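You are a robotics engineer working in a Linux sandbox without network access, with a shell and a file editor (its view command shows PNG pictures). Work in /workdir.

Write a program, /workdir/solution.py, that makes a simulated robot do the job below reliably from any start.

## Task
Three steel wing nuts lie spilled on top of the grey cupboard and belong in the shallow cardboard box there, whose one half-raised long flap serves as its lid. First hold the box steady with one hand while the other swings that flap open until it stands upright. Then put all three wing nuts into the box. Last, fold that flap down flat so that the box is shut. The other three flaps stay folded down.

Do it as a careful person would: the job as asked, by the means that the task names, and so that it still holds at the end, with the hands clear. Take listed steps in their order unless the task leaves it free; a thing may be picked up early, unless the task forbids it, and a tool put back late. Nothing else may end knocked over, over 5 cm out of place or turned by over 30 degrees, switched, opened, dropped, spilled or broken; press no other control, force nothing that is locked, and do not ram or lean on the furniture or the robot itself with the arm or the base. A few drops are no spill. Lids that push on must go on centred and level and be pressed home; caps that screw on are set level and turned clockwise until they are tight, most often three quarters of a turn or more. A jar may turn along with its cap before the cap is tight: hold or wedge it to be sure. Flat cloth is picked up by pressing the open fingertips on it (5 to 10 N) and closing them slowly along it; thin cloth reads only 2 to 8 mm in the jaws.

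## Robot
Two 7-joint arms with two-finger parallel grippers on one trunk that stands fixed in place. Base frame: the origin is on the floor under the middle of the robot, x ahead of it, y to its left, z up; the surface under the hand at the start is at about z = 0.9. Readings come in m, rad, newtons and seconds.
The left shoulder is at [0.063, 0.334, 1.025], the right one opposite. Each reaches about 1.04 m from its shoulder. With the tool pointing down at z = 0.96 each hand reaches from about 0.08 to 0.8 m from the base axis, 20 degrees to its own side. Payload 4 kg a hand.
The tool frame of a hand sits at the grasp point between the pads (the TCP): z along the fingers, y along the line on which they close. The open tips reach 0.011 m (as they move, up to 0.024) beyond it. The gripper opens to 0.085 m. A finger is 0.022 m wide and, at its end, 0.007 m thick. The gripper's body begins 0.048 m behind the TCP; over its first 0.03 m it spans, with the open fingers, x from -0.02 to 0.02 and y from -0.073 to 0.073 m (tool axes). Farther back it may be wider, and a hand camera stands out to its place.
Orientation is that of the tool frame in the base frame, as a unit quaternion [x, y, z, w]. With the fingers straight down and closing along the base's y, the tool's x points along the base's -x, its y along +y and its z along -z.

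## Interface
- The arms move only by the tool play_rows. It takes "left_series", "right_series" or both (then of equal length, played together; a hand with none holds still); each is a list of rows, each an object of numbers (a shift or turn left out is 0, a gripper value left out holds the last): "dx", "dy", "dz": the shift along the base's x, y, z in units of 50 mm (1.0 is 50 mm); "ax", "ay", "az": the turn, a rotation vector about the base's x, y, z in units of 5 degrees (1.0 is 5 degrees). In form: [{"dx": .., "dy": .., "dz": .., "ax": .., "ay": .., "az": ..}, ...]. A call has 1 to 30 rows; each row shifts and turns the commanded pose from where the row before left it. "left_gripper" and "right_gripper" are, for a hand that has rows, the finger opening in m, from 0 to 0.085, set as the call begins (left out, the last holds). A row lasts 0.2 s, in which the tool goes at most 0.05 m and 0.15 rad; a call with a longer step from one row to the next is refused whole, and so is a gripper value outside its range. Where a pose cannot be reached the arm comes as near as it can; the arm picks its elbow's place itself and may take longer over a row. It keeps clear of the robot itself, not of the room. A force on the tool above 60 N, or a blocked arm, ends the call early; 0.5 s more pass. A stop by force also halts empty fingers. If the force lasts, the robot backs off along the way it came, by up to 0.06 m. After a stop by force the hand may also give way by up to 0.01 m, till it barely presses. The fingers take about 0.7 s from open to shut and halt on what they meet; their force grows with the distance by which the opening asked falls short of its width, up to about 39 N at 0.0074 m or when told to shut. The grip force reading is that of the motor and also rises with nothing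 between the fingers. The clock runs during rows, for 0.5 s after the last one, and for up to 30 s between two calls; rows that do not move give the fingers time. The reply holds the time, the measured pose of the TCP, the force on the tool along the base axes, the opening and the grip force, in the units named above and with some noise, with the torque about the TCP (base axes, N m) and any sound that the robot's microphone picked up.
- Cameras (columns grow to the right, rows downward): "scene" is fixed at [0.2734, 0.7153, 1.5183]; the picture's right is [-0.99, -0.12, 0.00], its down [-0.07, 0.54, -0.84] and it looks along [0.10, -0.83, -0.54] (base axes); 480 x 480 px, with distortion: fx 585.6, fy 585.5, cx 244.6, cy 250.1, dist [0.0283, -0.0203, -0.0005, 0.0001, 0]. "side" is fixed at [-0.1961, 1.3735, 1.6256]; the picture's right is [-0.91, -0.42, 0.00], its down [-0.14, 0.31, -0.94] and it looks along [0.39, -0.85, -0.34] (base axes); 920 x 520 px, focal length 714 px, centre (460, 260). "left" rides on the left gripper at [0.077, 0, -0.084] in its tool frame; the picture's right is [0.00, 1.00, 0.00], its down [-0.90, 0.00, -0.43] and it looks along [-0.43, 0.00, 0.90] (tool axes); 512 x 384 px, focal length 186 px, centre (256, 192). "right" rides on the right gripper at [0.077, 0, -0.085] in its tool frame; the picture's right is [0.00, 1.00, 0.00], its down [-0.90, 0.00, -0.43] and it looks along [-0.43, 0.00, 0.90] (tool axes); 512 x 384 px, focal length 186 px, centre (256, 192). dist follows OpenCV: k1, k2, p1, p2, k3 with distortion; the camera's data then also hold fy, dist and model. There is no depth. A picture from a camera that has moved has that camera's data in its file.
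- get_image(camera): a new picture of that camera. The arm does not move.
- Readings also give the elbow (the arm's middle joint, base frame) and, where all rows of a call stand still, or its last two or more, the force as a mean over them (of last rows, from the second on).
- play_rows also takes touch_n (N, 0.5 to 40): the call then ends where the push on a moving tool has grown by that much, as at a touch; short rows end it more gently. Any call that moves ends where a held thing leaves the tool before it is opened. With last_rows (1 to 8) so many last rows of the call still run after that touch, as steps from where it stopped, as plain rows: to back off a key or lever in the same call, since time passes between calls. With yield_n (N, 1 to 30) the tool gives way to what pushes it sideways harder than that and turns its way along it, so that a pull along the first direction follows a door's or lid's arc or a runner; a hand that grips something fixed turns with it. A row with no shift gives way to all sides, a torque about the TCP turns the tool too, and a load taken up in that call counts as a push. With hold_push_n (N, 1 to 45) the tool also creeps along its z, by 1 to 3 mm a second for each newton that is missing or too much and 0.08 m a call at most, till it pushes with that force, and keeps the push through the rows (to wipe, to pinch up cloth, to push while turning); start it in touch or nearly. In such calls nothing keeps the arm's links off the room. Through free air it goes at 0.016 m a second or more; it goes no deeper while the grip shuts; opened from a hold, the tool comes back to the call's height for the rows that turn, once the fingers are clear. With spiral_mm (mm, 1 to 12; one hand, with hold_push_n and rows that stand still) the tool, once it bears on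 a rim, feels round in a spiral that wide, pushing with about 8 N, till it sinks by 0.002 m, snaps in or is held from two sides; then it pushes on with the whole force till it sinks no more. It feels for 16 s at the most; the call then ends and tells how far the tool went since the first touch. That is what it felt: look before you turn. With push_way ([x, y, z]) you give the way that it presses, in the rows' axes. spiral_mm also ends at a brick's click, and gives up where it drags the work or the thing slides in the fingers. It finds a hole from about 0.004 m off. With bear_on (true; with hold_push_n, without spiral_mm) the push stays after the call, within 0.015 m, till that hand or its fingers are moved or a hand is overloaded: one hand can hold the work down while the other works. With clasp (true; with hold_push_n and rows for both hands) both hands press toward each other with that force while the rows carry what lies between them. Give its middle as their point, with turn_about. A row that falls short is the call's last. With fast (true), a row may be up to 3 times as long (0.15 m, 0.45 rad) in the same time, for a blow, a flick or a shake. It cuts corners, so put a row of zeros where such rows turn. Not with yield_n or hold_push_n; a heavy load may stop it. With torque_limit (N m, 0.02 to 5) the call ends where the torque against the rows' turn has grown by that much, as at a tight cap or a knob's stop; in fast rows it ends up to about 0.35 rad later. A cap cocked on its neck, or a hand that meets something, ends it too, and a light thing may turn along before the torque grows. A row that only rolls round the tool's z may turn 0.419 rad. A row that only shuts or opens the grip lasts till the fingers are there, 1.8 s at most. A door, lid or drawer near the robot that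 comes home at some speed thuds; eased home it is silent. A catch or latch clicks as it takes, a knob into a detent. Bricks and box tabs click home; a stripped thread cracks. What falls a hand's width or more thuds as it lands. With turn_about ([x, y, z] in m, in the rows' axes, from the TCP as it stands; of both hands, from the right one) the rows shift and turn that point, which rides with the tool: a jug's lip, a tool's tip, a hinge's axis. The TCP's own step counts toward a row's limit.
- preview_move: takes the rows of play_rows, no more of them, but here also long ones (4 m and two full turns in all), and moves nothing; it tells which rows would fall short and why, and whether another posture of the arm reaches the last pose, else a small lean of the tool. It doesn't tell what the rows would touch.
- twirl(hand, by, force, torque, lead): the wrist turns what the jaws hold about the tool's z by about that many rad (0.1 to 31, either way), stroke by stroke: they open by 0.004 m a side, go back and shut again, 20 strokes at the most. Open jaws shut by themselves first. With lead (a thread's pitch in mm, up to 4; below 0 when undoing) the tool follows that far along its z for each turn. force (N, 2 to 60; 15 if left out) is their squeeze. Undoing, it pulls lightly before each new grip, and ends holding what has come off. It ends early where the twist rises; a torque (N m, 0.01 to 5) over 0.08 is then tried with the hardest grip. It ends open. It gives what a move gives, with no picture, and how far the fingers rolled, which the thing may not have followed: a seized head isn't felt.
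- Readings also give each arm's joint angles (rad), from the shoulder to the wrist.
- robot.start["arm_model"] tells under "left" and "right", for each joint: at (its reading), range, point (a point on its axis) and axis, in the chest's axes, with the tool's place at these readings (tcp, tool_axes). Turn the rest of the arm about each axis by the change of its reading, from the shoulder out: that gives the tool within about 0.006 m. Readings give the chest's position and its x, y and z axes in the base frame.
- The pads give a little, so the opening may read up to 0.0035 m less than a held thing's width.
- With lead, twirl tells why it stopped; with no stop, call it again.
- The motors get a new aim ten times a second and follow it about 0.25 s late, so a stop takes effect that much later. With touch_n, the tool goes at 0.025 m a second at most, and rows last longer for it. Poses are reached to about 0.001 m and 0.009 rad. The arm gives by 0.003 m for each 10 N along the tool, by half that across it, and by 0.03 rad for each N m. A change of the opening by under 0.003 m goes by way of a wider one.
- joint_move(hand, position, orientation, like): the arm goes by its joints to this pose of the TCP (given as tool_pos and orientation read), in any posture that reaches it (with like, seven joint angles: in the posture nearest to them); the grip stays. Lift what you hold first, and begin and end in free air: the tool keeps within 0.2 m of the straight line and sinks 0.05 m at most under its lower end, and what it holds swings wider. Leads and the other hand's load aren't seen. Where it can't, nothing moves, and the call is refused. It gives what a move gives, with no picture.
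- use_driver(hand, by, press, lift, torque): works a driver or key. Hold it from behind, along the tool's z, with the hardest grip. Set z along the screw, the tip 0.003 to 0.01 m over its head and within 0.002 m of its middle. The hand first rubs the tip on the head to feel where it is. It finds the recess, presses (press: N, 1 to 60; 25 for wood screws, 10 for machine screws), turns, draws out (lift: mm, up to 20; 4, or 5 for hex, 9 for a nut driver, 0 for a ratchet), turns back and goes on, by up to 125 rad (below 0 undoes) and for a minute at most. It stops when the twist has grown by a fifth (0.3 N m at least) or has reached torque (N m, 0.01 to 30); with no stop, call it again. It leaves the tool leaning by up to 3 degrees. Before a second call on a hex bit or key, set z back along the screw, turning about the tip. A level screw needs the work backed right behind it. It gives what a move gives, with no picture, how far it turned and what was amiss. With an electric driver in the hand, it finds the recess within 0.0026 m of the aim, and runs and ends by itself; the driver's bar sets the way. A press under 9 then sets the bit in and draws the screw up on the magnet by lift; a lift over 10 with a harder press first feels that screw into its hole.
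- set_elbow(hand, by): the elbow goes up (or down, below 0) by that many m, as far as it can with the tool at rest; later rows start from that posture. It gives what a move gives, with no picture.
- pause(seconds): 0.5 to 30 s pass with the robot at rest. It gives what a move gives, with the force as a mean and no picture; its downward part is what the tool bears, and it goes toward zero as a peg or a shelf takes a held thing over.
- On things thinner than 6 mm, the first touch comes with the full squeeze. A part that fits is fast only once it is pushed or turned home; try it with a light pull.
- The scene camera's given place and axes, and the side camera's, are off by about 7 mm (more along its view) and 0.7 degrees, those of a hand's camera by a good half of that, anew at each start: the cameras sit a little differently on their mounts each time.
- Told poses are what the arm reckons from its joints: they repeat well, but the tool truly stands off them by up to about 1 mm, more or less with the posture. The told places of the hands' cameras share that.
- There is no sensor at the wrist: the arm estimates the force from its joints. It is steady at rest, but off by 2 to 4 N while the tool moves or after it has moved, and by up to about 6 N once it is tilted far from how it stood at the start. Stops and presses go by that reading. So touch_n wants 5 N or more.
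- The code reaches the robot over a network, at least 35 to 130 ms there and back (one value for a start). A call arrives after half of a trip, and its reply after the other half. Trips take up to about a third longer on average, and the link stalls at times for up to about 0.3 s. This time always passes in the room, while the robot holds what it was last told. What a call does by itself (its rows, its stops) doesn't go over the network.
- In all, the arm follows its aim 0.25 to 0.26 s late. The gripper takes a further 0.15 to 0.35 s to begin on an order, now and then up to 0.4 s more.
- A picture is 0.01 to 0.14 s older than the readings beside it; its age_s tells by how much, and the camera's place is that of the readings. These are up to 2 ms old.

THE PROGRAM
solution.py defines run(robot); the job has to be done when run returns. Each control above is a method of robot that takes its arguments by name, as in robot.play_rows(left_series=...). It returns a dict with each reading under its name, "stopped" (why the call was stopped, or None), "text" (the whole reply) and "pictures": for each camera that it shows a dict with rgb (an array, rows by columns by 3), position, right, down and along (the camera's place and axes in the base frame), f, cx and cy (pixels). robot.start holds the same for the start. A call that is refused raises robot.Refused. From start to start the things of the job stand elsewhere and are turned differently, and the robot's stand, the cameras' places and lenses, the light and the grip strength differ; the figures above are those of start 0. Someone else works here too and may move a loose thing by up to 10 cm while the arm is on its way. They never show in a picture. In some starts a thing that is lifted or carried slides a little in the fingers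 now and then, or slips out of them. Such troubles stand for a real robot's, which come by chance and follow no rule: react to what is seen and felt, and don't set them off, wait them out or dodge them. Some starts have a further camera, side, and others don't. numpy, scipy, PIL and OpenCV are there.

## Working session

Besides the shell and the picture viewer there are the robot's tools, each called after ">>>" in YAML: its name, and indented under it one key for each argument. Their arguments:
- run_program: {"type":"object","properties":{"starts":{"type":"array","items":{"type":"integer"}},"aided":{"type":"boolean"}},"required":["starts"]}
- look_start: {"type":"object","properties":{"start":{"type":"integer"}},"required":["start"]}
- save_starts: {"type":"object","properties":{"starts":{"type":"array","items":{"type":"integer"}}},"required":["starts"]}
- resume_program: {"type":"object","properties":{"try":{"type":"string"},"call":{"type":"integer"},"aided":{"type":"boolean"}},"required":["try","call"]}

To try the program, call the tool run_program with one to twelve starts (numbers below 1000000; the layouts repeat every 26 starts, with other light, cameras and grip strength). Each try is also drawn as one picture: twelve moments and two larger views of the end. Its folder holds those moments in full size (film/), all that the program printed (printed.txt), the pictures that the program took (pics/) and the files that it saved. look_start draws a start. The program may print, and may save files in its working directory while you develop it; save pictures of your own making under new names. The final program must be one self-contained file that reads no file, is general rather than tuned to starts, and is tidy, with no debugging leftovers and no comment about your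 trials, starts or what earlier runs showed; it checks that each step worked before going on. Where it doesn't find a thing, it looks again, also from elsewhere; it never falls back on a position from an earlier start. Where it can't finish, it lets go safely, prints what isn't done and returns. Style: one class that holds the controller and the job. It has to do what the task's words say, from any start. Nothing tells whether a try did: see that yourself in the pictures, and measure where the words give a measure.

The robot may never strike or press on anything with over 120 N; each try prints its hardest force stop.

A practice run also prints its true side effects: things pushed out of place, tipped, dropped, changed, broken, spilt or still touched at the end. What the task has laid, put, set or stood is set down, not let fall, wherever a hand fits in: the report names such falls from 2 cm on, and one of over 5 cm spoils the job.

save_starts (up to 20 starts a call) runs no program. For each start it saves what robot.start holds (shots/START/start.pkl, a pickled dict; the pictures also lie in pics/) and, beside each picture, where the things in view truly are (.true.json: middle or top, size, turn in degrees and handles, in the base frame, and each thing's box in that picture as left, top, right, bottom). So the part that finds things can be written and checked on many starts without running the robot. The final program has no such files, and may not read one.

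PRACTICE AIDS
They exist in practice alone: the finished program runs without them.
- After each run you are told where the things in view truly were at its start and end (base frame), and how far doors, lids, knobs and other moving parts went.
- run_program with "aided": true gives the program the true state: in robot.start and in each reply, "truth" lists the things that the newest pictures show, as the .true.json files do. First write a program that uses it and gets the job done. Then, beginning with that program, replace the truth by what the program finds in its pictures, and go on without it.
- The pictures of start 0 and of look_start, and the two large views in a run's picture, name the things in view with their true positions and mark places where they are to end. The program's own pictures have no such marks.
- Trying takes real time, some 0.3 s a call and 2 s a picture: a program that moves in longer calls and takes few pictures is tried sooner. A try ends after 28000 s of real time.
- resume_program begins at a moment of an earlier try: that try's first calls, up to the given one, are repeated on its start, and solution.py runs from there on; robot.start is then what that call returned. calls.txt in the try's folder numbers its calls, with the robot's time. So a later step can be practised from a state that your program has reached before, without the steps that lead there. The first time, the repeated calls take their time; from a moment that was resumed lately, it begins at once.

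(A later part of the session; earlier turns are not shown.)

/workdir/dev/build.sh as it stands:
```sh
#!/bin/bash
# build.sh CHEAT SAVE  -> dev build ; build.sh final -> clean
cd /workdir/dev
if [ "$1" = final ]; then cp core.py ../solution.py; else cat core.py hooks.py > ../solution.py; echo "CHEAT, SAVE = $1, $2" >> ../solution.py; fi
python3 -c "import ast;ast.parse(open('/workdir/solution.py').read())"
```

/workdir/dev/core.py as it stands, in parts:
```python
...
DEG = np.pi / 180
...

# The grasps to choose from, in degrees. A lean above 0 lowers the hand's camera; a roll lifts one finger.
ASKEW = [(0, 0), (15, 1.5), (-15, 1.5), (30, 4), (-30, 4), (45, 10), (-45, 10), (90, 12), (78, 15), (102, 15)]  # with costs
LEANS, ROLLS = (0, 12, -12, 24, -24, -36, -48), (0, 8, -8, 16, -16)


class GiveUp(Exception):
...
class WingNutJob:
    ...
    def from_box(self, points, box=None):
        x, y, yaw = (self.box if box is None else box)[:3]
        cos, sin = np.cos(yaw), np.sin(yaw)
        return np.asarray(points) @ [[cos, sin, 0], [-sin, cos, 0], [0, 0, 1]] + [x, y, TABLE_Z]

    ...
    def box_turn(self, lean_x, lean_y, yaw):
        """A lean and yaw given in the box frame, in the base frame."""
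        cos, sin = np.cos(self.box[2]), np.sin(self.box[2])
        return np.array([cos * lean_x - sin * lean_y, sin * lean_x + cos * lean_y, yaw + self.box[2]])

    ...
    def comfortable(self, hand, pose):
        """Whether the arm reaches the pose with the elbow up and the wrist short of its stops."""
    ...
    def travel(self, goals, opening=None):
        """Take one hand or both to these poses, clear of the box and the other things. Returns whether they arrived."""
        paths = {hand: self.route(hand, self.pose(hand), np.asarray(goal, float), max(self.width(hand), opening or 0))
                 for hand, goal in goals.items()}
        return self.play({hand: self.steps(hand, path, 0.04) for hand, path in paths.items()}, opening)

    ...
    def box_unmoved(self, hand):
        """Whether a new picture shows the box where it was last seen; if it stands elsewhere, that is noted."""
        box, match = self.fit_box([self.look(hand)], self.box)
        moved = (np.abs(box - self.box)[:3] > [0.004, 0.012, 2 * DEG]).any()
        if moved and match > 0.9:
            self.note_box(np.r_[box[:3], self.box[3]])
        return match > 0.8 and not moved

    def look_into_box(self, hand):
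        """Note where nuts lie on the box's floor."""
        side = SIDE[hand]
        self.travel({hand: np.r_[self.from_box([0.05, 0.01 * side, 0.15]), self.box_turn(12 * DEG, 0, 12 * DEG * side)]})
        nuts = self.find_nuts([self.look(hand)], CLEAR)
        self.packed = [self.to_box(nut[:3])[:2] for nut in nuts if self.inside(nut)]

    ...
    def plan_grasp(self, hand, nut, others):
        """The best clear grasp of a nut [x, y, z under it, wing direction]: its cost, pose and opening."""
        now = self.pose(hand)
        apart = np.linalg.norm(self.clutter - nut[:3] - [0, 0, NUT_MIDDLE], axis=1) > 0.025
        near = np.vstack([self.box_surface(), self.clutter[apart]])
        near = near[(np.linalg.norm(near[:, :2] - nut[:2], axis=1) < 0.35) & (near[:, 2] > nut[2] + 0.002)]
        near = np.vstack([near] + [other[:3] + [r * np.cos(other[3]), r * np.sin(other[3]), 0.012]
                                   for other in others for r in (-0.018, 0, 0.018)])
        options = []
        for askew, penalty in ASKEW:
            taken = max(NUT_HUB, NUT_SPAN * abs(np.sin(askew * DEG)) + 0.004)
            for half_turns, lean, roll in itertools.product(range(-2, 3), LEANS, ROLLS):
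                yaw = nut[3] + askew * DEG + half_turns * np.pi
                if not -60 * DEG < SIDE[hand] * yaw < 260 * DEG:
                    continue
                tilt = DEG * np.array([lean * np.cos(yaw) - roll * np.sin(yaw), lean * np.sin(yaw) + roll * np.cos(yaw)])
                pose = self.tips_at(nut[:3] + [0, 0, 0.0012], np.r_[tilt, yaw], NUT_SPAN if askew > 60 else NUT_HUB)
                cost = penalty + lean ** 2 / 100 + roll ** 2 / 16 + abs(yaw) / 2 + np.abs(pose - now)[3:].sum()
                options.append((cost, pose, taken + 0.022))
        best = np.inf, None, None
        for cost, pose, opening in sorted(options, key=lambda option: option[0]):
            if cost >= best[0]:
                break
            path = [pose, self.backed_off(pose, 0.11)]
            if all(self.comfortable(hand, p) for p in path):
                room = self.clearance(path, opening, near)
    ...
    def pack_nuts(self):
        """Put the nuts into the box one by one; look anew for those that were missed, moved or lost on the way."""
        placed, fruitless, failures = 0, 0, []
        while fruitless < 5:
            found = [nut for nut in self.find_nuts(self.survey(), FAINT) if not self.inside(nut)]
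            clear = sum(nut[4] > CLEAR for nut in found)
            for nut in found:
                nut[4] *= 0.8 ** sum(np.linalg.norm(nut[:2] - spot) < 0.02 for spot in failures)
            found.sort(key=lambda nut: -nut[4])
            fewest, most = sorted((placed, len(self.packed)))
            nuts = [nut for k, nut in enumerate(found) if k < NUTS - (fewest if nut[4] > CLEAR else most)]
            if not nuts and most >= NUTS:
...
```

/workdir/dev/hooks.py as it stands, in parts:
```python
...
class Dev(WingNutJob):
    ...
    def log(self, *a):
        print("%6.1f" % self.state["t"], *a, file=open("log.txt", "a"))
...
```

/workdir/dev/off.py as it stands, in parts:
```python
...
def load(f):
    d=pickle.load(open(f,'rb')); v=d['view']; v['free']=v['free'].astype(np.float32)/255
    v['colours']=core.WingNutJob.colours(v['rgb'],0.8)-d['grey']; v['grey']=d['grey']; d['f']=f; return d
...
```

```bash
cd /workdir/runs; cat > ../dev/pickstat.py <<'E'
import glob,re,sys,numpy as np
num=lambda s:[float(x) for x in re.findall(r'-?\d+\.?\d*(?:e-?\d+)?',s)]
rows=[]
for f in sorted(glob.glob('/workdir/runs/'+(sys.argv[1] if len(sys.argv)>1 else '*')+'/log.txt')):
    L=open(f).read().split('\n'); g=None; ws=[]; cur=None
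    for l in L:
        m=re.match(r'\s*([\d.]+) grasp (\w+) \[(.*?)\] ([\d.]+) \[(.*?)\]',l)
        if m: g=(m[2],num(m[3]),num(m[5])); ws=[]
        m=re.match(r'\s*[\d.]+\s+play (\w+) \d+ (\S+) (\S+) \[.*?\] w ([\d.-]+)',l)
        if m: ws.append((m[2],float(m[4])))
        if 'PICKED' in l and g:
            k=[i for i,w in enumerate(ws) if w[0]=='0']
            if k:
                n,p=g[1],g[2]; ask=(p[5]-n[3]+90)%180-90
                cur=[f.split('/')[-2],l.split()[0],g[0],'ask %d'%ask,'tilt %d'%np.hypot(p[3],p[4]),[w[1] for w in ws[k[0]:k[0]+2]],'True' in l]; rows.append(cur)
        if 'PLACED' in l and cur: cur.append(l.split()[-1]); cur.append([w[1] for w in ws[-6:]] if 'False' in l else '')
from collections import Counter
C=Counter((abs(int(r[3][4:]))//15*15 if abs(int(r[3][4:]))%15<8 else (abs(int(r[3][4:]))//15+1)*15,r[6]) for r in rows); print(sorted(C.items()))
for r in rows:
    if not r[6] or abs(int(r[3][4:]))>20 or 'False' in r: print(*r)
E
python3 ../dev/pickstat.py
```

```text
[((0, False), 25), ((0, True), 85), ((15, False), 2), ((15, True), 30), ((30, False), 3), ((30, True), 14), ((45, False), 3), ((45, True), 2), ((75, True), 2), ((90, True), 3)]
006_start0 65.2 left ask -30 tilt 25 [0.0029, 0.0429] False
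006_start0 87.1 right ask -30 tilt 12 [0.0144, 0.0144] True True 
006_start0 111.9 right ask 0 tilt 0 [0.0125, 0.0125] True False [0.0317, 0.0317, 0.0125, 0.0125, 0.0029]
006_start0 140.5 right ask -15 tilt 23 [0.0122, 0.0029] False
006_start0 164.2 right ask 0 tilt 12 [0.0125, 0.0125] True False [0.032, 0.032, 0.0125, 0.0125, 0.0]
006_start11 111.6 left ask 0 tilt 25 [0.0029, 0.032] False
006_start15 57.7 right ask 30 tilt 12 [0.0144, 0.0144] True True 
006_start15 109.1 left ask 30 tilt 14 [0.0128, 0.0128] True True 
006_start22 113.0 right ask 15 tilt 7 [0.0029, 0.0341] False
006_start22 138.1 right ask 0 tilt 8 [0.0029, 0.032] False
007_start0 69.3 right ask 78 tilt 0 [0.0371, 0.0371] True False [0.0611, 0.0611, 0.0371, 0.0371, 0.0]
007_start9 127.2 right ask -30 tilt 12 [0.0145, 0.0145] True True 
009_start13 165.1 right ask 0 tilt 0 [0.0, 0.034] False
009_start13 233.6 right ask 0 tilt 0 [0.0, 0.034] False
009_start13 285.4 right ask 0 tilt 0 [0.0, 0.034] False
009_start13 338.4 right ask 0 tilt 0 [0.0, 0.034] False
009_start13 370.8 right ask 0 tilt 0 [0.0, 0.034] False
009_start13 405.6 right ask 0 tilt 0 [0.0, 0.034] False
009_start48 106.0 left ask 45 tilt 23 [0.0153, 0.0153] True
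010_start0 106.7 right ask -90 tilt 0 [0.0378, 0.0378] True True 
010_start11 101.2 left ask 0 tilt 0 [0.0, 0.0339] False
010_start15 125.4 left ask 30 tilt 7 [0.0124, 0.0124] True True 
010_start15 171.6 right ask 30 tilt 12 [0.014, 0.014] True True 
011_start13 76.9 right ask 0 tilt 11 [0.0, 0.034] False
011_start22 174.2 right ask -30 tilt 11 [0.0091, 0.0088] True
011_start22 199.4 right ask 0 tilt 0 [0.0, 0.0341] False
011_start22 219.6 right ask -45 tilt 12 [0.0, 0.0533] False
011_start22 269.6 right ask -30 tilt 12 [0.0148, 0.0148] True True 
011_start22 370.2 right ask 0 tilt 0 [0.0, 0.0341] False
011_start4 96.9 left ask -90 tilt 12 [0.0375, 0.0375] True
011_start4 213.9 left ask 0 tilt 0 [0.0, 0.034] False
011_start4 246.8 right ask -45 tilt 24 [0.0076, 0.0] False
011_start4 284.0 right ask 0 tilt 0 [0.0, 0.034] False
011_start4 369.3 right ask 0 tilt 0 [0.0, 0.034] False
011_start7 220.6 right ask -30 tilt 0 [0.0132, 0.0132] True
011_start7 294.9 right ask -30 tilt 0 [0.0092, 0.0] False
012_start13 213.3 right ask 0 tilt 0 [0.0, 0.034] False
012_start13 306.1 right ask 0 tilt 11 [0.0, 0.034] False
012_start13 355.4 right ask 0 tilt 0 [0.0, 0.034] False
012_start22 200.1 right ask 0 tilt 0 [0.0, 0.0341] False
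012_start22 382.0 right ask 0 tilt 0 [0.0, 0.0341] False
012_start22 450.6 right ask 0 tilt 0 [0.0, 0.0341] False
012_start4 98.3 left ask 78 tilt 12 [0.0373, 0.0373] True
012_start4 125.2 right ask 30 tilt 24 [0.0124, 0.0032] True
012_start4 186.9 right ask -30 tilt 12 [0.0085, 0.0085] True
012_start4 207.9 right ask -15 tilt 0 [0.0129, 0.0129] True False [0.0357, 0.0357, 0.0129, 0.0129, 0.0, 0.0]
012_start4 305.3 right ask -30 tilt 24 [0.0124, 0.0124] True True 
012_start7 91.6 right ask 0 tilt 0 [0.0, 0.034] False
012_start7 260.4 right ask 30 tilt 24 [0.0127, 0.0125] True False [0.0448, 0.0448, 0.0127, 0.0125, 0.0, 0.0]
012_start7 324.1 right ask 30 tilt 11 [0.0127, 0.0125] True True 
013_start14 132.7 right ask -90 tilt 0 [0.0377, 0.0377] True True 
013_start3 102.9 left ask 0 tilt 0 [0.0, 0.034] False
013_start3 147.0 right ask 45 tilt 12 [0.0141, 0.0141] True True 
013_start8 134.4 right ask 0 tilt 0 [0.0124, 0.0] False
013_start8 166.8 right ask 0 tilt 0 [0.0, 0.034] False
013_start8 202.9 right ask -45 tilt 11 [0.0139, 0.0] False
013_start8 230.7 right ask 30 tilt 12 [0.0139, 0.0] False
```

```bash
cd /workdir/runs; python3 - <<'E'
import glob,re,numpy as np
np.set_printoptions(precision=4,suppress=True,linewidth=200)
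num=lambda s:[float(x) for x in re.findall(r'-?\d+\.?\d*(?:e-?\d+)?',s)]
D=[];E={1:[],2:[],7:[]}
for f in sorted(glob.glob('01*/log.txt')):
    last=None
    for l in open(f):
        m=re.match(r'\s*([\d.]+) box (\d) \[(.*?)\] match ([\d.]+) true \(\[(.*?)\], ([-\d.]+)',l)
        if m:
            b=np.array(num(m[3])); t=np.array(num(m[5])+[float(m[6])]); E[int(m[2])].append(b[:3]-t)
            if m[2]=='1': D.append(np.r_[b[:3]-last[:3],float(m[4])])
            else: last=b
D=np.array(D); print(len(D)); print(np.percentile(np.abs(D),[1,50,90,97,99,100],axis=0))
for k in E: print(k,np.percentile(E[k],[0,5,50,95,100],axis=0).T)
E
awk '$1>88 && $1<104' 013_start3/log.txt | grep -v "look\|drop " | cut -c1-200;  grep "true (" 013_start3/log.txt | grep -v box | sed -n 3,4p
```

```text
69
[[0.     0.     0.009  0.98  ]
 [0.001  0.001  0.142  0.99  ]
 [0.002  0.0032 0.3392 0.99  ]
 [0.003  0.007  0.4052 1.    ]
 [0.004  0.0533 0.4842 1.    ]
 [0.004  0.054  0.627  1.    ]]
1 [[-0.001  -0.001   0.      0.003   0.004 ]
 [-0.008  -0.005  -0.002   0.0026  0.003 ]
 [-0.836  -0.5258 -0.187   0.4714  0.508 ]]
2 [[-0.003  -0.0026  0.      0.001   0.002 ]
 [-0.004  -0.0036 -0.002   0.002   0.003 ]
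 [-0.891  -0.6909 -0.122   0.3927  0.517 ]]
7 [[-0.001 -0.001  0.001  0.003  0.003]
 [-0.004 -0.004 -0.002  0.001  0.001]
 [-0.894 -0.693 -0.2    0.276  0.466]]
  88.6   play left 4 None None [ 0.279  0.33   1.2    0.322 -0.259 35.166] w 0.0851 F [-0.5, -0.5, 0.0] J [-0.3 -0.2 -0.2  1.5 -0.   1.8  2.6] E1.44 
  88.6   play right 8 None None [  0.281  -0.33    1.2    -0.103  -0.328 -34.694] w 0.0851 F [-0.8, 0.4, 2.1] J [-0.  -0.2 -0.   1.5  0.   1.8  2.5] E1.44 
  88.6 parked [-0.3 -0.2 -0.2  1.5 -0.   1.8  2.6] [-0.  -0.2 -0.   1.5  0.   1.8  2.5]
  88.6 grasp left [ 0.308 -0.032  0.9   45.     0.182] 0.6 [ 0.308 -0.032  0.926  0.     0.    45.   ] w0.034 room 0.043 0.0s
  92.1   play left 12 0.034 None [ 0.308 -0.032  0.986 -0.493  0.292 44.922] w 0.0336 F [-0.1, -0.1, 0.7] J [ 0.5  0.5 -0.8  1.6  0.3  1.2  1.1] E1.40 
  92.1 nuts [ 0.359 -0.147  0.9   15.     0.234] [ 0.307 -0.039  0.9   52.5    0.208] [  0.389  -0.068   0.9   -45.      0.12 ] +5 0.6s
  92.1 true ([0.309, -0.036, 0.91], -127.0, 0) ([0.359, -0.152, 0.91], 28.0, 0) ([0.352, 0.02, 0.91], 98.0, 0)
  92.1 pinned [ 0.309 -0.037  0.9   54.     0.208]
  92.1 grasp left [ 0.309 -0.037  0.9   54.     0.208] 0.6 [ 0.309 -0.037  0.926  0.     0.    54.   ] w0.034 room 0.037 0.0s
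  94.7   play left 6 0.034 None [ 0.308 -0.036  0.961  0.152  0.206 54.103] w 0.0336 F [-0.6, -1.3, -0.4] J [ 0.5  0.5 -0.7  1.6  0.3  1.1  0.9] E1.40 
  96.6   play left 8 None 8 [ 0.309 -0.037  0.925 -0.152 -0.206 54.103] w 0.0336 F [-1.4, 0.4, -0.3] J [ 0.5  0.5 -0.7  1.7  0.4  1.   0.9] E1.39 
  98.6   play left 6 0 None [ 0.309 -0.037  0.925 -0.1   -0.308 54.001] w 0.0 F [0.4, -0.3, 0.8] J [ 0.5  0.5 -0.7  1.7  0.4  1.   0.9] E1.39 
 100.6   play left 6 0.034 None [ 0.309 -0.037  0.925 -0.1   -0.308 54.103] w 0.034 F [0.5, -0.8, 1.0] J [ 0.5  0.5 -0.7  1.7  0.4  1.   0.9] E1.39 
 102.9   play left 6 None None [ 0.309 -0.037  0.985  0.152  0.206 54.001] w 0.034 F [0.1, 0.3, 1.1] J [ 0.5  0.5 -0.7  1.6  0.3  1.2  0.9] E1.40 
 102.9 PICKED False 0.034
 102.9 grasp left [ 0.356 -0.149  0.9   37.5    0.16 ] 3.5 [ 0.356 -0.149  0.926  0.     0.    22.5  ] w0.036 room 0.012 0.0s
 102.9 grasp right [ 0.356 -0.149  0.9   37.5    0.16 ] 4.5 [ 0.352 -0.15   0.927 11.087  4.592 22.5  ] w0.036 room 0.024 0.0s
 109.5 true ([0.362, -0.088, 0.91], -135.0, 0) ([0.359, -0.152, 0.91], 28.0, 0) ([0.352, 0.02, 0.91], 98.0, 0)
 130.2 true ([0.362, -0.088, 0.91], -135.0, 0) ([0.559, -0.014, 0.918], -1.0, 0) ([0.352, 0.02, 0.91], 98.0, 0)
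```

```bash
cd /workdir/dev && python3 - <<'E'
s=open('core.py').read()
def rep(a,b):
    global s
    assert s.count(a)==1,a
    s=s.replace(a,b)
rep('''# The grasps to choose from, in degrees. A lean above 0 lowers the hand's camera; a roll lifts one finger.
ASKEW = [(0, 0), (15, 1.5), (-15, 1.5), (30, 4), (-30, 4), (45, 10), (-45, 10), (90, 12), (78, 15), (102, 15)]  # with costs
LEANS, ROLLS = (0, 12, -12, 24, -24, -36, -48), (0, 8, -8, 16, -16)
''','''# The grasps to choose from, in degrees.
ASKEW = {0: 0, 15: 1.5, -15: 1.5, 30: 7, -30: 7, 45: 22, -45: 22, 90: 10, 78: 16, 102: 16}    # off the wings: its cost
LEANS = 0, 12, -12, 24, -24, -36, -48       # above 0 the hand's camera comes down
ROLLS = 0, 8, -8, 16, -16                   # one finger comes down
''')
rep("in ASKEW:","in ASKEW.items():")
rep("roll ** 2 / 16","roll ** 2 / 20")
rep("[0.004, 0.012, 2 * DEG]","[0.007, 0.014, 2 * DEG]")
rep("while fruitless < 5:","while fruitless < 8:")
rep('''        self.travel({hand: np.r_[self.from_box([0.05, 0.01 * side, 0.15]), self.box_turn(12 * DEG, 0, 12 * DEG * side)]})
''','''        poses = [np.r_[self.from_box([0.05, 0.01 * side, 0.15]), self.box_turn(*np.array([12, -lean * side, 12 * side]) * DEG)]
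                 for lean in (0, 12, 24)]
        self.travel({hand: next((pose for pose in poses if self.comfortable(hand, pose)), poses[-1])})
''')
open('core.py','w').write(s)
E
./build.sh 0 1
```

```text
(no output)
```

>>> run_program:
  starts: [5,6,16,17,18,19]
  aided: true

```text
start 5: the program ran to its end; ended at 227 s after 129 calls; force stops 0; side effects: none; picture: runs/014_start5/film.png
truly, at the start (base frame, m): sample carton middle [0.579, -0.054, 0.937], turned 93.0 degrees; sample carton front flap middle [0.648, -0.05, 1.011], turned to 45.0 degrees (shut 90.0, open 0.0); wing nut middle [0.387, -0.058, 0.91], turned 28.0 degrees; wing nut middle [0.432, 0.217, 0.91], turned 70.0 degrees; wing nut middle [0.419, 0.093, 0.91], turned 177.0 degrees; sample carton back flap middle [0.523, -0.057, 0.982], turned to 84.0 degrees (shut 90.0, open 0.0); sample carton right flap middle [0.57, 0.109, 0.972], turned to 89.4 degrees (shut 90.0, open 0.0); sample carton left flap middle [0.588, -0.217, 0.972], turned to 89.4 degrees (shut 90.0, open 0.0); glue remover spray trigger middle [0.629, 0.271, 1.08], turned to -0.0 degrees (shut 0.0, open 20.0); measuring jug middle [0.439, 0.4, 0.972], turned -90.0 degrees; glue remover spray middle [0.629, 0.24, 1.012], turned -90.0 degrees
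truly, at the end (base frame, m): sample carton middle [0.579, -0.054, 0.937], turned 93.0 degrees; sample carton front flap middle [0.635, -0.051, 0.977], turned to 90.6 degrees (shut 90.0, open 0.0); wing nut middle [0.612, -0.113, 0.918], turned 3.0 degrees; wing nut middle [0.626, -0.075, 0.918], turned 4.0 degrees; wing nut middle [0.607, -0.015, 0.918], turned -178.0 degrees; measuring jug middle [0.439, 0.4, 0.972], turned -90.0 degrees; lid middle [0.459, 0.58, 1.115], turned -90.0 degrees; gear oil bottle middle [0.459, 0.58, 1.011], turned -90.0 degrees; glue remover spray trigger middle [0.629, 0.271, 1.08], turned to -0.0 degrees (shut 0.0, open 20.0); sample carton left flap middle [0.588, -0.217, 0.972], turned to 90.0 degrees (shut 90.0, open 0.0); glue remover spray middle [0.629, 0.24, 1.012], turned -90.0 degrees; sample carton back flap middle [0.524, -0.057, 0.977], turned to 90.4 degrees (shut 90.0, open 0.0); sample carton right flap middle [0.57, 0.108, 0.972], turned to 90.0 degrees (shut 90.0, open 0.0)
truly, parts that move: sample carton front flap turns from 90 (shut) to 0 (open) degrees: 45 at the start, -0.8 to 90.6 on the way, 90.6 at the end; sample carton back flap turns from 90 (shut) to 0 (open) degrees: 84 at the start, 84 to 90.6 on the way, 90.4 at the end; sample carton right flap turns from 90 (shut) to 0 (open) degrees: 89.4 at the start, 89.4 to 90.1 on the way, 90 at the end; sample carton left flap turns from 90 (shut) to 0 (open) degrees: 89.4 at the start, 89.4 to 90.1 on the way, 90 at the end; glue remover spray trigger turns from 0 (shut) to 20 (open) degrees: -0 at the start, -0 to -0 on the way, -0 at the end

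start 6: the program ran to its end; ended at 232 s after 133 calls; force stops 0; side effects: none; picture: runs/014_start6/film.png
truly, at the start (base frame, m): sample carton middle [0.56, -0.156, 0.937], turned 90.0 degrees; sample carton front flap middle [0.629, -0.156, 1.011], turned to 45.0 degrees (shut 90.0, open 0.0); wing nut middle [0.384, -0.257, 0.91], turned 166.0 degrees; sample carton top [0.56, -0.156, 0.908], turned 90.0 degrees; wing nut middle [0.323, 0.067, 0.91], turned 111.0 degrees; wing nut middle [0.32, -0.217, 0.91], turned -83.0 degrees; glue remover spray trigger middle [0.62, 0.164, 1.08], turned to -0.0 degrees (shut 0.0, open 20.0); sample carton right flap middle [0.56, 0.007, 0.972], turned to 89.4 degrees (shut 90.0, open 0.0); sample carton back flap middle [0.504, -0.156, 0.982], turned to 84.0 degrees (shut 90.0, open 0.0); sample carton left flap middle [0.56, -0.319, 0.972], turned to 89.4 degrees (shut 90.0, open 0.0); glue remover spray middle [0.62, 0.134, 1.012], turned -90.0 degrees; measuring jug middle [0.43, 0.294, 0.972], turned -90.0 degrees; lid middle [0.45, 0.474, 1.115], turned -90.0 degrees
truly, at the end (base frame, m): sample carton middle [0.561, -0.156, 0.937], turned 90.0 degrees; sample carton front flap middle [0.616, -0.156, 0.977], turned to 90.6 degrees (shut 90.0, open 0.0); wing nut middle [0.594, -0.194, 0.918], turned 179.0 degrees; sample carton top [0.561, -0.156, 0.908], turned 90.0 degrees; wing nut middle [0.594, -0.121, 0.918], turned -179.0 degrees; wing nut middle [0.607, -0.157, 0.918], turned 1.0 degrees; lid middle [0.45, 0.474, 1.115], turned -90.0 degrees; measuring jug middle [0.43, 0.294, 0.972], turned -90.0 degrees; gear oil bottle middle [0.45, 0.474, 1.011], turned -90.0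 degrees; sample carton back flap middle [0.505, -0.156, 0.977], turned to 90.4 degrees (shut 90.0, open 0.0); sample carton left flap middle [0.561, -0.319, 0.972], turned to 90.0 degrees (shut 90.0, open 0.0); glue remover spray trigger middle [0.62, 0.164, 1.08], turned to -0.0 degrees (shut 0.0, open 20.0); funnel middle [0.63, 0.394, 0.962], turned -90.0 degrees
truly, parts that move: sample carton front flap turns from 90 (shut) to 0 (open) degrees: 45 at the start, -2.2 to 90.6 on the way, 90.6 at the end; glue remover spray trigger turns from 0 (shut) to 20 (open) degrees: -0 at the start, -0 to -0 on the way, -0 at the end; sample carton right flap turns from 90 (shut) to 0 (open) degrees: 89.4 at the start, 89.4 to 90.1 on the way, 90 at the end; sample carton back flap turns from 90 (shut) to 0 (open) degrees: 84 at the start, 84 to 90.6 on the way, 90.4 at the end; sample carton left flap turns from 90 (shut) to 0 (open) degrees: 89.4 at the start, 89.4 to 90.1 on the way, 90 at the end

start 16: the program ran to its end; ended at 223 s after 130 calls; force stops 0; side effects: none; picture: runs/014_start16/film.png
truly, at the start (base frame, m): sample carton middle [0.548, -0.1, 0.937], turned 90.0 degrees; sample carton front flap middle [0.617, -0.1, 1.011], turned to 45.0 degrees (shut 90.0, open 0.0); wing nut middle [0.38, -0.276, 0.91], turned 103.0 degrees; sample carton top [0.548, -0.1, 0.908], turned 90.0 degrees; wing nut middle [0.372, -0.145, 0.91], turned 27.0 degrees; wing nut middle [0.406, 0.021, 0.91], turned 27.0 degrees; sample carton right flap middle [0.548, 0.063, 0.972], turned to 89.4 degrees (shut 90.0, open 0.0); sample carton back flap middle [0.492, -0.1, 0.982], turned to 84.0 degrees (shut 90.0, open 0.0); glue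 remover spray trigger middle [0.608, 0.221, 1.08], turned to -0.0 degrees (shut 0.0, open 20.0); sample carton left flap middle [0.548, -0.263, 0.972], turned to 89.4 degrees (shut 90.0, open 0.0); glue remover spray middle [0.608, 0.191, 1.012], turned -90.0 degrees; measuring jug middle [0.418, 0.351, 0.972], turned -90.0 degrees
truly, at the end (base frame, m): sample carton middle [0.549, -0.1, 0.937], turned 90.0 degrees; sample carton front flap middle [0.604, -0.1, 0.977], turned to 90.6 degrees (shut 90.0, open 0.0); wing nut middle [0.581, -0.101, 0.918], turned -180.0 degrees; sample carton top [0.549, -0.1, 0.908], turned 90.0 degrees; wing nut middle [0.582, -0.137, 0.918], turned 18.0 degrees; wing nut middle [0.581, -0.065, 0.918], turned 17.0 degrees; lid middle [0.438, 0.53, 1.115], turned -90.0 degrees; measuring jug middle [0.418, 0.351, 0.972], turned -90.0 degrees; gear oil bottle middle [0.438, 0.53, 1.011], turned -90.0 degrees; sample carton left flap middle [0.549, -0.263, 0.972], turned to 90.0 degrees (shut 90.0, open 0.0); glue remover spray trigger middle [0.608, 0.221, 1.08], turned to -0.0 degrees (shut 0.0, open 20.0); sample carton back flap middle [0.493, -0.1, 0.977], turned to 90.4 degrees (shut 90.0, open 0.0); glue remover spray middle [0.608, 0.191, 1.012], turned -90.0 degrees; sample carton right flap middle [0.549, 0.063, 0.972], turned to 90.0 degrees (shut 90.0, open 0.0); funnel middle [0.618, 0.45, 0.962], turned -90.0 degrees
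truly, parts that move: sample carton front flap turns from 90 (shut) to 0 (open) degrees: 45 at the start, -1.9 to 90.6 on the way, 90.6 at the end; sample carton right flap turns from 90 (shut) to 0 (open) degrees: 89.4 at the start, 89.4 to 90.1 on the way, 90 at the end; sample carton back flap turns from 90 (shut) to 0 (open) degrees: 84 at the start, 84 to 90.6 on the way, 90.4 at the end; glue remover spray trigger turns from 0 (shut) to 20 (open) degrees: -0 at the start, -0 to -0 on the way, -0 at the end; sample carton left flap turns from 90 (shut) to 0 (open) degrees: 89.4 at the start, 89.4 to 90.1 on the way, 90 at the end

start 17: the program ran to its end; ended at 244 s after 135 calls; force stops 0; side effects: none; picture: runs/014_start17/film.png
truly, at the start (base frame, m): sample carton middle [0.56, -0.176, 0.937], turned 90.0 degrees; sample carton front flap middle [0.629, -0.176, 1.011], turned to 45.0 degrees (shut 90.0, open 0.0); wing nut middle [0.366, -0.095, 0.91], turned -20.0 degrees; sample carton top [0.56, -0.176, 0.908], turned 90.0 degrees; wing nut middle [0.416, -0.319, 0.91], turned -127.0 degrees; wing nut middle [0.531, 0.076, 0.91], turned 34.0 degrees; glue remover spray trigger middle [0.62, 0.145, 1.08], turned to -0.0 degrees (shut 0.0, open 20.0); sample carton right flap middle [0.56, -0.013, 0.972], turned to 89.4 degrees (shut 90.0, open 0.0); measuring jug middle [0.43, 0.275, 0.972], turned -90.0 degrees; sample carton back flap middle [0.504, -0.176, 0.982], turned to 84.0 degrees (shut 90.0, open 0.0); glue remover spray middle [0.62, 0.115, 1.012], turned -90.0 degrees; sample carton left flap middle [0.56, -0.339, 0.972], turned to 89.4 degrees (shut 90.0, open 0.0); lid middle [0.45, 0.454, 1.115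], turned -90.0 degrees; gear oil bottle middle [0.45, 0.454, 1.011], turned -90.0 degrees
truly, at the end (base frame, m): sample carton middle [0.559, -0.176, 0.937], turned 90.0 degrees; sample carton front flap middle [0.615, -0.175, 0.977], turned to 90.6 degrees (shut 90.0, open 0.0); wing nut middle [0.587, -0.14, 0.918], turned -1.0 degrees; sample carton top [0.559, -0.176, 0.908], turned 90.0 degrees; wing nut middle [0.593, -0.238, 0.918], turned 3.0 degrees; wing nut middle [0.61, -0.201, 0.913], turned 141.0 degrees; lid middle [0.45, 0.454, 1.115], turned -90.0 degrees; measuring jug middle [0.429, 0.286, 0.972], turned -90.0 degrees; gear oil bottle middle [0.45, 0.454, 1.011], turned -90.0 degrees; sample carton back flap middle [0.504, -0.176, 0.977], turned to 90.4 degrees (shut 90.0, open 0.0); sample carton left flap middle [0.56, -0.339, 0.972], turned to 90.0 degrees (shut 90.0, open 0.0); glue remover spray trigger middle [0.62, 0.145, 1.08], turned to -0.0 degrees (shut 0.0, open 20.0); funnel middle [0.63, 0.374, 0.962], turned -90.0 degrees
truly, parts that move: sample carton front flap turns from 90 (shut) to 0 (open) degrees: 45 at the start, 0 to 90.6 on the way, 90.6 at the end; glue remover spray trigger turns from 0 (shut) to 20 (open) degrees: -0 at the start, -0 to -0 on the way, -0 at the end; sample carton right flap turns from 90 (shut) to 0 (open) degrees: 89.4 at the start, 89.4 to 90 on the way, 90 at the end; sample carton back flap turns from 90 (shut) to 0 (open) degrees: 84 at the start, 84 to 90.6 on the way, 90.4 at the end; sample carton left flap turns from 90 (shut) to 0 (open) degrees: 89.4 at the start, 89.4 to 90 on the way, 90 at the end

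start 18: the program ran to its end; ended at 277 s after 156 calls; force stops 0; side effects: none; picture: runs/014_start18/film.png
truly, at the start (base frame, m): sample carton middle [0.56, -0.108, 0.937], turned 90.0 degrees; sample carton front flap middle [0.629, -0.108, 1.011], turned to 45.0 degrees (shut 90.0, open 0.0); wing nut middle [0.344, -0.27, 0.91], turned 174.0 degrees; wing nut middle [0.419, 0.042, 0.91], turned -58.0 degrees; wing nut middle [0.381, 0.19, 0.91], turned -63.0 degrees; sample carton right flap middle [0.56, 0.055, 0.972], turned to 89.4 degrees (shut 90.0, open 0.0); sample carton back flap middle [0.504, -0.108, 0.982], turned to 84.0 degrees (shut 90.0, open 0.0); glue remover spray trigger middle [0.62, 0.213, 1.08], turned to -0.0 degrees (shut 0.0, open 20.0); glue remover spray middle [0.62, 0.183, 1.012], turned -90.0 degrees; measuring jug middle [0.43, 0.343, 0.972], turned -90.0 degrees; sample carton left flap middle [0.56, -0.271, 0.972], turned to 89.4 degrees (shut 90.0, open 0.0)
truly, at the end (base frame, m): sample carton middle [0.561, -0.109, 0.937], turned 90.0 degrees; sample carton front flap middle [0.617, -0.108, 0.977], turned to 90.6 degrees (shut 90.0, open 0.0); wing nut middle [0.59, -0.172, 0.918], turned 180.0 degrees; wing nut middle [0.585, -0.136, 0.918], turned -4.0 degrees; wing nut middle [0.605, -0.074, 0.918], turned -179.0 degrees; lid middle [0.45, 0.522, 1.115], turned -90.0 degrees; measuring jug middle [0.43, 0.343, 0.972], turned -90.0 degrees; gear oil bottle middle [0.45, 0.522, 1.011], turned -90.0 degrees; sample carton left flap middle [0.562, -0.272, 0.972], turned to 90.2 degrees (shut 90.0, open 0.0); glue remover spray trigger middle [0.62, 0.213, 1.08], turned to -0.0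 degrees (shut 0.0, open 20.0); sample carton back flap middle [0.506, -0.109, 0.977], turned to 90.3 degrees (shut 90.0, open 0.0); glue remover spray middle [0.62, 0.183, 1.012], turned -90.0 degrees
truly, parts that move: sample carton front flap turns from 90 (shut) to 0 (open) degrees: 45 at the start, -0.9 to 90.6 on the way, 90.6 at the end; sample carton right flap turns from 90 (shut) to 0 (open) degrees: 89.4 at the start, 89.4 to 90.6 on the way, 90.1 at the end; sample carton back flap turns from 90 (shut) to 0 (open) degrees: 84 at the start, 84 to 90.6 on the way, 90.3 at the end; glue remover spray trigger turns from 0 (shut) to 20 (open) degrees: -0 at the start, -0 to -0 on the way, -0 at the end; sample carton left flap turns from 90 (shut) to 0 (open) degrees: 89.4 at the start, 89.4 to 90.7 on the way, 90.2 at the end

start 19: the program ran to its end; ended at 225 s after 137 calls; force stops 0; side effects: none; picture: runs/014_start19/film.png
truly, at the start (base frame, m): sample carton middle [0.541, -0.017, 0.937], turned 95.0 degrees; sample carton front flap middle [0.61, -0.011, 1.011], turned to 45.0 degrees (shut 90.0, open 0.0); wing nut middle [0.338, 0.047, 0.91], turned 145.0 degrees; wing nut middle [0.358, 0.152, 0.91], turned -125.0 degrees; wing nut middle [0.372, -0.008, 0.91], turned -73.0 degrees; sample carton right flap middle [0.528, 0.146, 0.972], turned to 89.4 degrees (shut 90.0, open 0.0); sample carton back flap middle [0.485, -0.021, 0.982], turned to 84.0 degrees (shut 90.0, open 0.0); sample carton left flap middle [0.554, -0.179, 0.972], turned to 89.4 degrees (shut 90.0, open 0.0); glue remover spray trigger middle [0.562, 0.321, 1.08], turned to -0.0 degrees (shut 0.0, open 20.0); glue remover spray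 middle [0.562, 0.291, 1.012], turned -90.0 degrees; measuring jug middle [0.372, 0.451, 0.972], turned -90.0 degrees
truly, at the end (base frame, m): sample carton middle [0.536, -0.017, 0.937], turned 94.0 degrees; sample carton front flap middle [0.591, -0.013, 0.977], turned to 90.6 degrees (shut 90.0, open 0.0); wing nut middle [0.563, 0.022, 0.918], turned -175.0 degrees; wing nut middle [0.541, -0.04, 0.918], turned -176.0 degrees; wing nut middle [0.571, -0.038, 0.918], turned -86.0 degrees; measuring jug middle [0.372, 0.451, 0.972], turned -90.0 degrees; glue remover spray trigger middle [0.562, 0.321, 1.08], turned to -0.0 degrees (shut 0.0, open 20.0); lid middle [0.392, 0.63, 1.115], turned -90.0 degrees; glue remover spray middle [0.562, 0.291, 1.012], turned -90.0 degrees; gear oil bottle middle [0.392, 0.63, 1.011], turned -90.0 degrees; sample carton right flap middle [0.523, 0.145, 0.972], turned to 90.0 degrees (shut 90.0, open 0.0); sample carton left flap middle [0.548, -0.18, 0.972], turned to 90.0 degrees (shut 90.0, open 0.0); sample carton back flap middle [0.48, -0.021, 0.977], turned to 90.4 degrees (shut 90.0, open 0.0)
truly, parts that move: sample carton front flap turns from 90 (shut) to 0 (open) degrees: 45 at the start, -0 to 90.6 on the way, 90.6 at the end; sample carton right flap turns from 90 (shut) to 0 (open) degrees: 89.4 at the start, 89.4 to 90 on the way, 90 at the end; sample carton back flap turns from 90 (shut) to 0 (open) degrees: 84 at the start, 84 to 90.6 on the way, 90.4 at the end; sample carton left flap turns from 90 (shut) to 0 (open) degrees: 89.4 at the start, 89.4 to 90 on the way, 90 at the end; glue remover spray trigger turns from 0 (shut) to 20 (open) degrees: -0 at the start, -0 to -0 on the way, -0 at the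 end
```

```bash
cd /workdir/runs; grep -v "look\|true (\|drop " 014_start17/log.txt | awk '$1>55 && $1<200' | grep -v "0.085 None\|parked" | sed 's/ J \[.*\] E/ E/' | cut -c1-200 | head -90; python3 - <<'E'
import pickle,glob
for r,name in (("014_start17","measuring jug"),("014_start19","sample carton")):
    last=None
    for f in sorted(glob.glob(r+"/v*.pkl")):
        d=pickle.load(open(f,'rb')); t=[t['centre'] for t in d['truth'] or [] if t['name']==name and 'centre' in t]
        if t and t[0]!=last: print(r,f[-7:-4],d['by'],t[0]); last=t[0]
E
```

```text
  66.7 nuts [ 0.415 -0.315  0.9   67.5    0.185] [ 0.362 -0.093  0.9   -7.5    0.183] [ 0.529  0.078  0.9   30.     0.165] +5 1.0s
  66.7 grasp left [ 0.415 -0.315  0.9   67.5    0.185] 18.4 [  0.408  -0.313   0.927  22.173  -9.184 -22.5  ] w0.064 room 0.012 0.0s
  66.7 grasp right [ 0.415 -0.315  0.9   67.5    0.185] 18.0 [  0.408  -0.313   0.927  22.173  -9.184 -22.5  ] w0.064 room 0.012 0.1s
  71.9   play left 4 None None [ 0.28   0.331  1.2   -0.219 -0.069 35.166] w 0.0852 F [1.8, -0.9, -0.4] E1.44 
  71.9   play right 8 None None [  0.279  -0.33    1.2    -0.143  -0.075 -34.66 ] w 0.0849 F [-1.0, 0.2, 1.8] E1.44 
  71.9 grasp right [ 0.415 -0.315  0.9   67.5    0.185] 18.0 [  0.408  -0.313   0.927  22.173  -9.184 -22.5  ] w0.064 room 0.012 0.1s
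  73.9   play right 8 0.064 None [  0.386  -0.303   0.982  22.118  -9.452 -23.011] w 0.0639 F [-0.3, 0.9, 2.3] E1.44 
  73.9 nuts [ 0.403 -0.317  0.9   75.     0.23 ] [ 0.427 -0.302  0.9    7.5    0.086] +5 0.5s
  73.9 pinned [  0.415  -0.313   0.9   138.      0.23 ]
  73.9 grasp right [  0.415  -0.313   0.9   138.      0.23 ] 8.8 [  0.408  -0.31    0.928  21.384 -10.896 -27.   ] w0.036 room 0.013 0.0s
  75.9   play right 5 0.035835123713895786 None [  0.395  -0.303   0.96   21.554 -10.668 -26.595] w 0.036 F [-0.3, -0.9, 2.4] E1.45 
  77.8   play right 8 None 8 [  0.408  -0.309   0.929  21.51  -10.759 -27.078] w 0.036 F [-2.3, -0.7, 1.8] E1.44 
  79.8   play right 6 0 None [  0.408  -0.31    0.929  21.662 -10.654 -26.964] w 0.0 F [-2.7, 0.0, 2.3] E1.44 
  82.0   play right 6 0.035835123713895786 None [  0.408  -0.31    0.929  21.662 -10.654 -26.964] w 0.036 F [-2.6, 0.3, 2.1] E1.44 
  83.3   play right 5 None None [  0.386  -0.298   0.982  21.027 -11.26  -27.192] w 0.036 F [1.2, -0.3, 0.0] E1.45 
  83.3 PICKED False 0.036
  83.3 grasp left [ 0.362 -0.093  0.9   -7.5    0.183] 0.8 [ 0.362 -0.093  0.926  0.     0.    -7.5  ] w0.034 room 0.039 0.0s
  83.3 grasp right [ 0.362 -0.093  0.9   -7.5    0.183] 1.0 [ 0.362 -0.093  0.926  0.     0.    -7.5  ] w0.034 room 0.039 0.0s
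  85.9   play right 8 None None [  0.28   -0.33    1.2     0.575   0.3   -34.913] w 0.036 F [0.6, 0.8, 1.4] E1.44 
  85.9 grasp right [ 0.362 -0.093  0.9   -7.5    0.183] 0.6 [ 0.362 -0.093  0.926  0.     0.    -7.5  ] w0.034 room 0.039 0.0s
  88.4   play right 10 0.034 None [ 0.362 -0.093  0.985 -0.502 -0.656 -7.453] w 0.0339 F [-0.5, 0.7, 1.3] E1.43 
  88.4 nuts [  0.365  -0.095   0.9   -15.      0.233] [ 0.4   -0.228  0.9   75.     0.225] [  0.392  -0.111   0.9   -52.5     0.141] +1 0.4s
  88.4 pinned [  0.367  -0.095   0.9   162.      0.233]
  88.4 grasp right [  0.367  -0.095   0.9   162.      0.233] 1.4 [  0.367  -0.095   0.926   0.      0.    -18.   ] w0.034 room 0.035 0.0s
  90.5   play right 6 0.034 None [  0.367  -0.096   0.961   0.054   0.34  -18.19 ] w 0.0339 F [-0.7, 1.5, 1.5] E1.43 
  92.5   play right 8 None 8 [  0.366  -0.095   0.925  -0.036  -0.226 -18.19 ] w 0.0339 F [-0.5, 0.5, 1.8] E1.42 
  94.6   play right 6 0 None [  0.367  -0.095   0.926  -0.036  -0.226 -18.19 ] w 0.0129 F [-1.1, 0.0, 1.0] E1.42 
  96.5   play right 4 None None [  0.366  -0.095   0.95    0.149   0.209 -17.832] w 0.0129 F [-0.4, 0.6, 0.3] E1.42 
  96.5 PICKED True 0.0129
  98.5   play right 8 None None [ 0.509 -0.14   1.025  0.     0.     0.229] w 0.0129 F [1.9, 0.8, 1.5] E1.40 
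 100.6   play right 8 None None [ 0.588 -0.139  0.964  0.     0.     0.115] w 0.0123 F [0.0, 0.3, 1.0] E1.35 
 103.4   play right 12 None 6 [ 0.588 -0.14   0.934  0.     0.     0.229] w 0.0123 F [0.1, 1.2, 3.6] E1.34 
 105.3   play right 6 0.0263 None [ 0.588 -0.14   0.933  0.     0.     0.229] w 0.0267 F [0.1, 0.8, 1.7] E1.34 
 106.9   play right 6 None None [ 0.588 -0.14   1.028  0.114  0.115  0.229] w 0.0267 F [0.2, 0.8, 0.2] E1.36 
 106.9 PLACED True
 108.2   play right 5 None None [  0.609  -0.187   1.05   11.974  -0.311 -11.777] w 0.0267 F [0.2, 0.8, -0.2] E1.39 
 108.2 nuts [ 0.586 -0.14   0.908  0.     0.232] +0 0.4s
 108.2 grasp left [ 0.529  0.078  0.9   30.     0.165] 36.2 [  0.523   0.082   0.93   18.928 -16.785 120.   ] w0.064 room 0.002 0.2s
 108.2 grasp right [ 0.529  0.078  0.9   30.     0.165] 34.8 [  0.523   0.082   0.93   18.928 -16.785 -60.   ] w0.064 room 0.002 0.2s
 112.2   play right 11 None None [  0.279  -0.329   1.2     0.213   0.293 -35.022] w 0.0267 F [0.0, 0.2, 0.5] E1.44 
 112.2 grasp right [ 0.529  0.078  0.9   30.     0.165] 34.7 [  0.523   0.082   0.93   18.928 -16.785 -60.   ] w0.064 room 0.002 0.2s
 116.8   play right 17 0.064 None [  0.504   0.099   0.984  18.59  -16.763 -60.116] w 0.0639 F [-0.4, 0.4, 1.4] E1.30 
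 116.8 nuts [0.533 0.087 0.9   7.5   0.17 ] +2 0.4s
 116.8 pinned [  0.53    0.077   0.9   138.      0.17 ]
 116.8 grasp right [  0.53    0.077   0.9   138.      0.17 ] 22.9 [  0.524   0.082   0.93   19.781 -15.771 -57.   ] w0.036 room 0.004 0.1s
 118.8   play right 5 0.035835123713895786 None [  0.512   0.091   0.962  19.928 -15.833 -57.071] w 0.036 F [-0.2, 2.0, 1.4] E1.30 
 121.0   play right 9 None 8 [  0.524   0.081   0.929  19.928 -15.833 -57.071] w 0.036 F [-2.0, 0.7, 1.3] E1.29 
 123.2   play right 6 0 None [  0.523   0.082   0.929  19.567 -15.752 -57.015] w 0.012 F [-0.9, -1.1, 1.0] E1.29 
 124.3   play right 4 None None [  0.516   0.088   0.953  19.646 -15.641 -56.912] w 0.012 F [0.2, 0.5, -0.2] E1.30 
 124.3 PICKED True 0.012
 127.9   play right 16 None None [ 0.508 -0.212  1.024  0.115  0.114 -0.115] w 0.012 F [0.4, 1.6, 1.3] E1.38 
 130.0   play right 8 None None [ 0.589 -0.212  0.965  0.229  0.116  0.458] w 0.012 F [1.9, 0.1, 1.9] E1.33 
 132.6   play right 12 None 6 [ 0.589 -0.211  0.942  0.229  0.115  0.344] w 0.012 F [0.5, -0.3, 1.3] E1.32 stopped in row 10 (right hand): TOUCH
 134.6   play right 6 0.026000000000000002 None [ 0.589 -0.211  0.942  0.229  0.115  0.344] w 0.0261 F [0.4, -0.1, 0.4] E1.32 
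 136.1   play right 6 None None [ 0.588 -0.212  1.028 -0.229 -0.229 -0.115] w 0.0261 F [0.0, 0.6, 0.8] E1.34 
 136.1 PLACED True
 137.5   play right 5 None None [  0.608  -0.186   1.049  11.896   0.043 -11.777] w 0.0261 F [-0.2, 0.3, 0.7] E1.37 
 137.5 nuts [ 0.587 -0.14   0.908  0.     0.264] [  0.601  -0.197   0.908 -67.5     0.152] +0 0.4s
 141.3   play right 11 None None [  0.281  -0.331   1.201   0.185  -0.178 -34.694] w 0.0261 F [2.3, 1.5, 1.2] E1.43 
 153.6 nuts [ 0.401 -0.234  0.9   67.5    0.195] [ 0.425  0.493  0.9   60.     0.148] [ 0.425  0.445  0.9   60.     0.143] [ 0.433  0.523  0.9   60.     0.084] [  0.394  -0.111   0.9   -75.      0.081
 153.6 grasp left [ 0.401 -0.234  0.9   67.5    0.195] 13.3 [  0.398  -0.233   0.926  11.087  -4.592 -22.5  ] w0.064 room 0.018 0.0s
 153.6 grasp right [ 0.401 -0.234  0.9   67.5    0.195] 12.9 [  0.398  -0.233   0.926  11.087  -4.592 -22.5  ] w0.064 room 0.018 0.1s
 158.4   play left 4 None None [ 0.281  0.331  1.2   -0.437 -0.137 34.804] w 0.0852 F [0.5, -1.5, 0.5] E1.43 
 158.4   play right 8 None None [  0.281  -0.328   1.199   0.109  -0.034 -35.022] w 0.0852 F [0.5, -0.3, 1.7] E1.44 
 160.7 grasp right [ 0.401 -0.234  0.9   67.5    0.195] 12.9 [  0.398  -0.233   0.926  11.087  -4.592 -22.5  ] w0.064 room 0.018 0.1s
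 163.4   play right 8 0.064 None [  0.386  -0.229   0.985  10.916  -4.537 -22.733] w 0.0639 F [-0.8, 0.5, 2.6] E1.45 
 163.4 nuts [  0.401  -0.239   0.9   -60.      0.174] [ 0.434 -0.282  0.9   67.5    0.125] [  0.392  -0.119   0.9   -45.      0.12 ] +4 0.5s
 163.4 pinned [ 0.403 -0.237  0.9   54.     0.174]
 163.4 grasp right [ 0.403 -0.237  0.9   54.     0.174] 12.2 [   0.397   -0.241    0.928   18.652   15.104 -141.   ] w0.036 room 0.013 0.0s
 169.2   play right 20 0.035835123713895786 None [   0.378   -0.257    0.984   18.67    15.006 -140.684] w 0.036 F [0.7, 0.7, 3.0] E1.44 
 169.2 nuts [ 0.407 -0.233  0.9   60.     0.296] [ 0.398 -0.117  0.9   30.     0.091] +1 0.5s
 169.2 pinned [ 0.402 -0.235  0.9   54.     0.296]
 169.2 grasp right [ 0.402 -0.235  0.9   54.     0.296] 9.7 [   0.396   -0.239    0.928   18.652   15.104 -141.   ] w0.036 room 0.013 0.0s
 171.3   play right 5 0.035835123713895786 None [   0.385   -0.248    0.96    18.749   15.282 -141.276] w 0.036 F [-0.9, 1.5, 1.3] E1.44 
 173.2   play right 8 None 8 [   0.396   -0.239    0.928   18.386   15.115 -140.834] w 0.036 F [-1.1, -0.4, 1.3] E1.44 
 175.4   play right 6 0 None [   0.396   -0.239    0.928   18.386   15.115 -140.834] w 0.0123 F [-1.4, -0.2, 1.6] E1.44 
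 176.6   play right 4 None None [   0.389   -0.246    0.951   18.553   15.031 -140.944] w 0.0123 F [0.2, 1.5, 1.4] E1.45 
 176.6 PICKED True 0.0123
 182.6   play right 28 None None [  0.509  -0.211   1.027  -0.127 -11.82   -0.115] w 0.0123 F [1.4, -0.4, 1.3] E1.40 
 184.8   play right 8 None None [  0.589  -0.226   0.966   0.036 -11.934   0.346] w 0.0123 F [-1.0, 2.9, -0.5] E1.36 
 187.9   play right 12 None 6 [  0.588  -0.233   0.938   0.036 -11.934   0.346] w 0.0123 F [0.1, 0.5, 2.1] E1.35 stopped in row 11 (right hand): TOUCH
 190.0   play right 6 0.0263 None [  0.588  -0.233   0.938   0.036 -11.934   0.346] w 0.0261 F [-0.4, 0.7, 1.7] E1.35 
 191.6   play right 6 None None [  0.588  -0.212   1.027   0.151 -11.934   0.346] w 0.0261 F [0.8, -0.9, 0.1] E1.36 
 191.6 PLACED True
 192.9   play right 5 None None [  0.609  -0.187   1.05   11.983  -0.221 -12.006] w 0.0261 F [-0.6, -0.3, 0.7] E1.39 
 192.9 nuts [ 0.587 -0.14   0.908  0.     0.244] [ 0.593 -0.239  0.908  0.     0.212] [  0.601  -0.197   0.908 -67.5     0.149] +0 0.5s
 196.8   play right 11 None None [  0.281  -0.33    1.2     0.144   0.075 -35.057] w 0.0261 F [0.8, 2.0, 0.6] E1.44 
 199.5   play right 8 None None [ 0.399 -0.238  1.19  24.913 -0.09  -9.985] w 0.0261 F [-2.0, 0.4, 1.5] E1.44 
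014_start17 001 survey [0.43, 0.275, 0.972]
014_start17 022 pick [0.43, 0.279, 0.972]
014_start17 023 box_unmoved [0.429, 0.286, 0.972]
014_start19 001 survey [0.541, -0.017, 0.937]
014_start19 011 survey [0.54, -0.017, 0.937]
014_start19 023 look_into_box [0.536, -0.017, 0.937]
```

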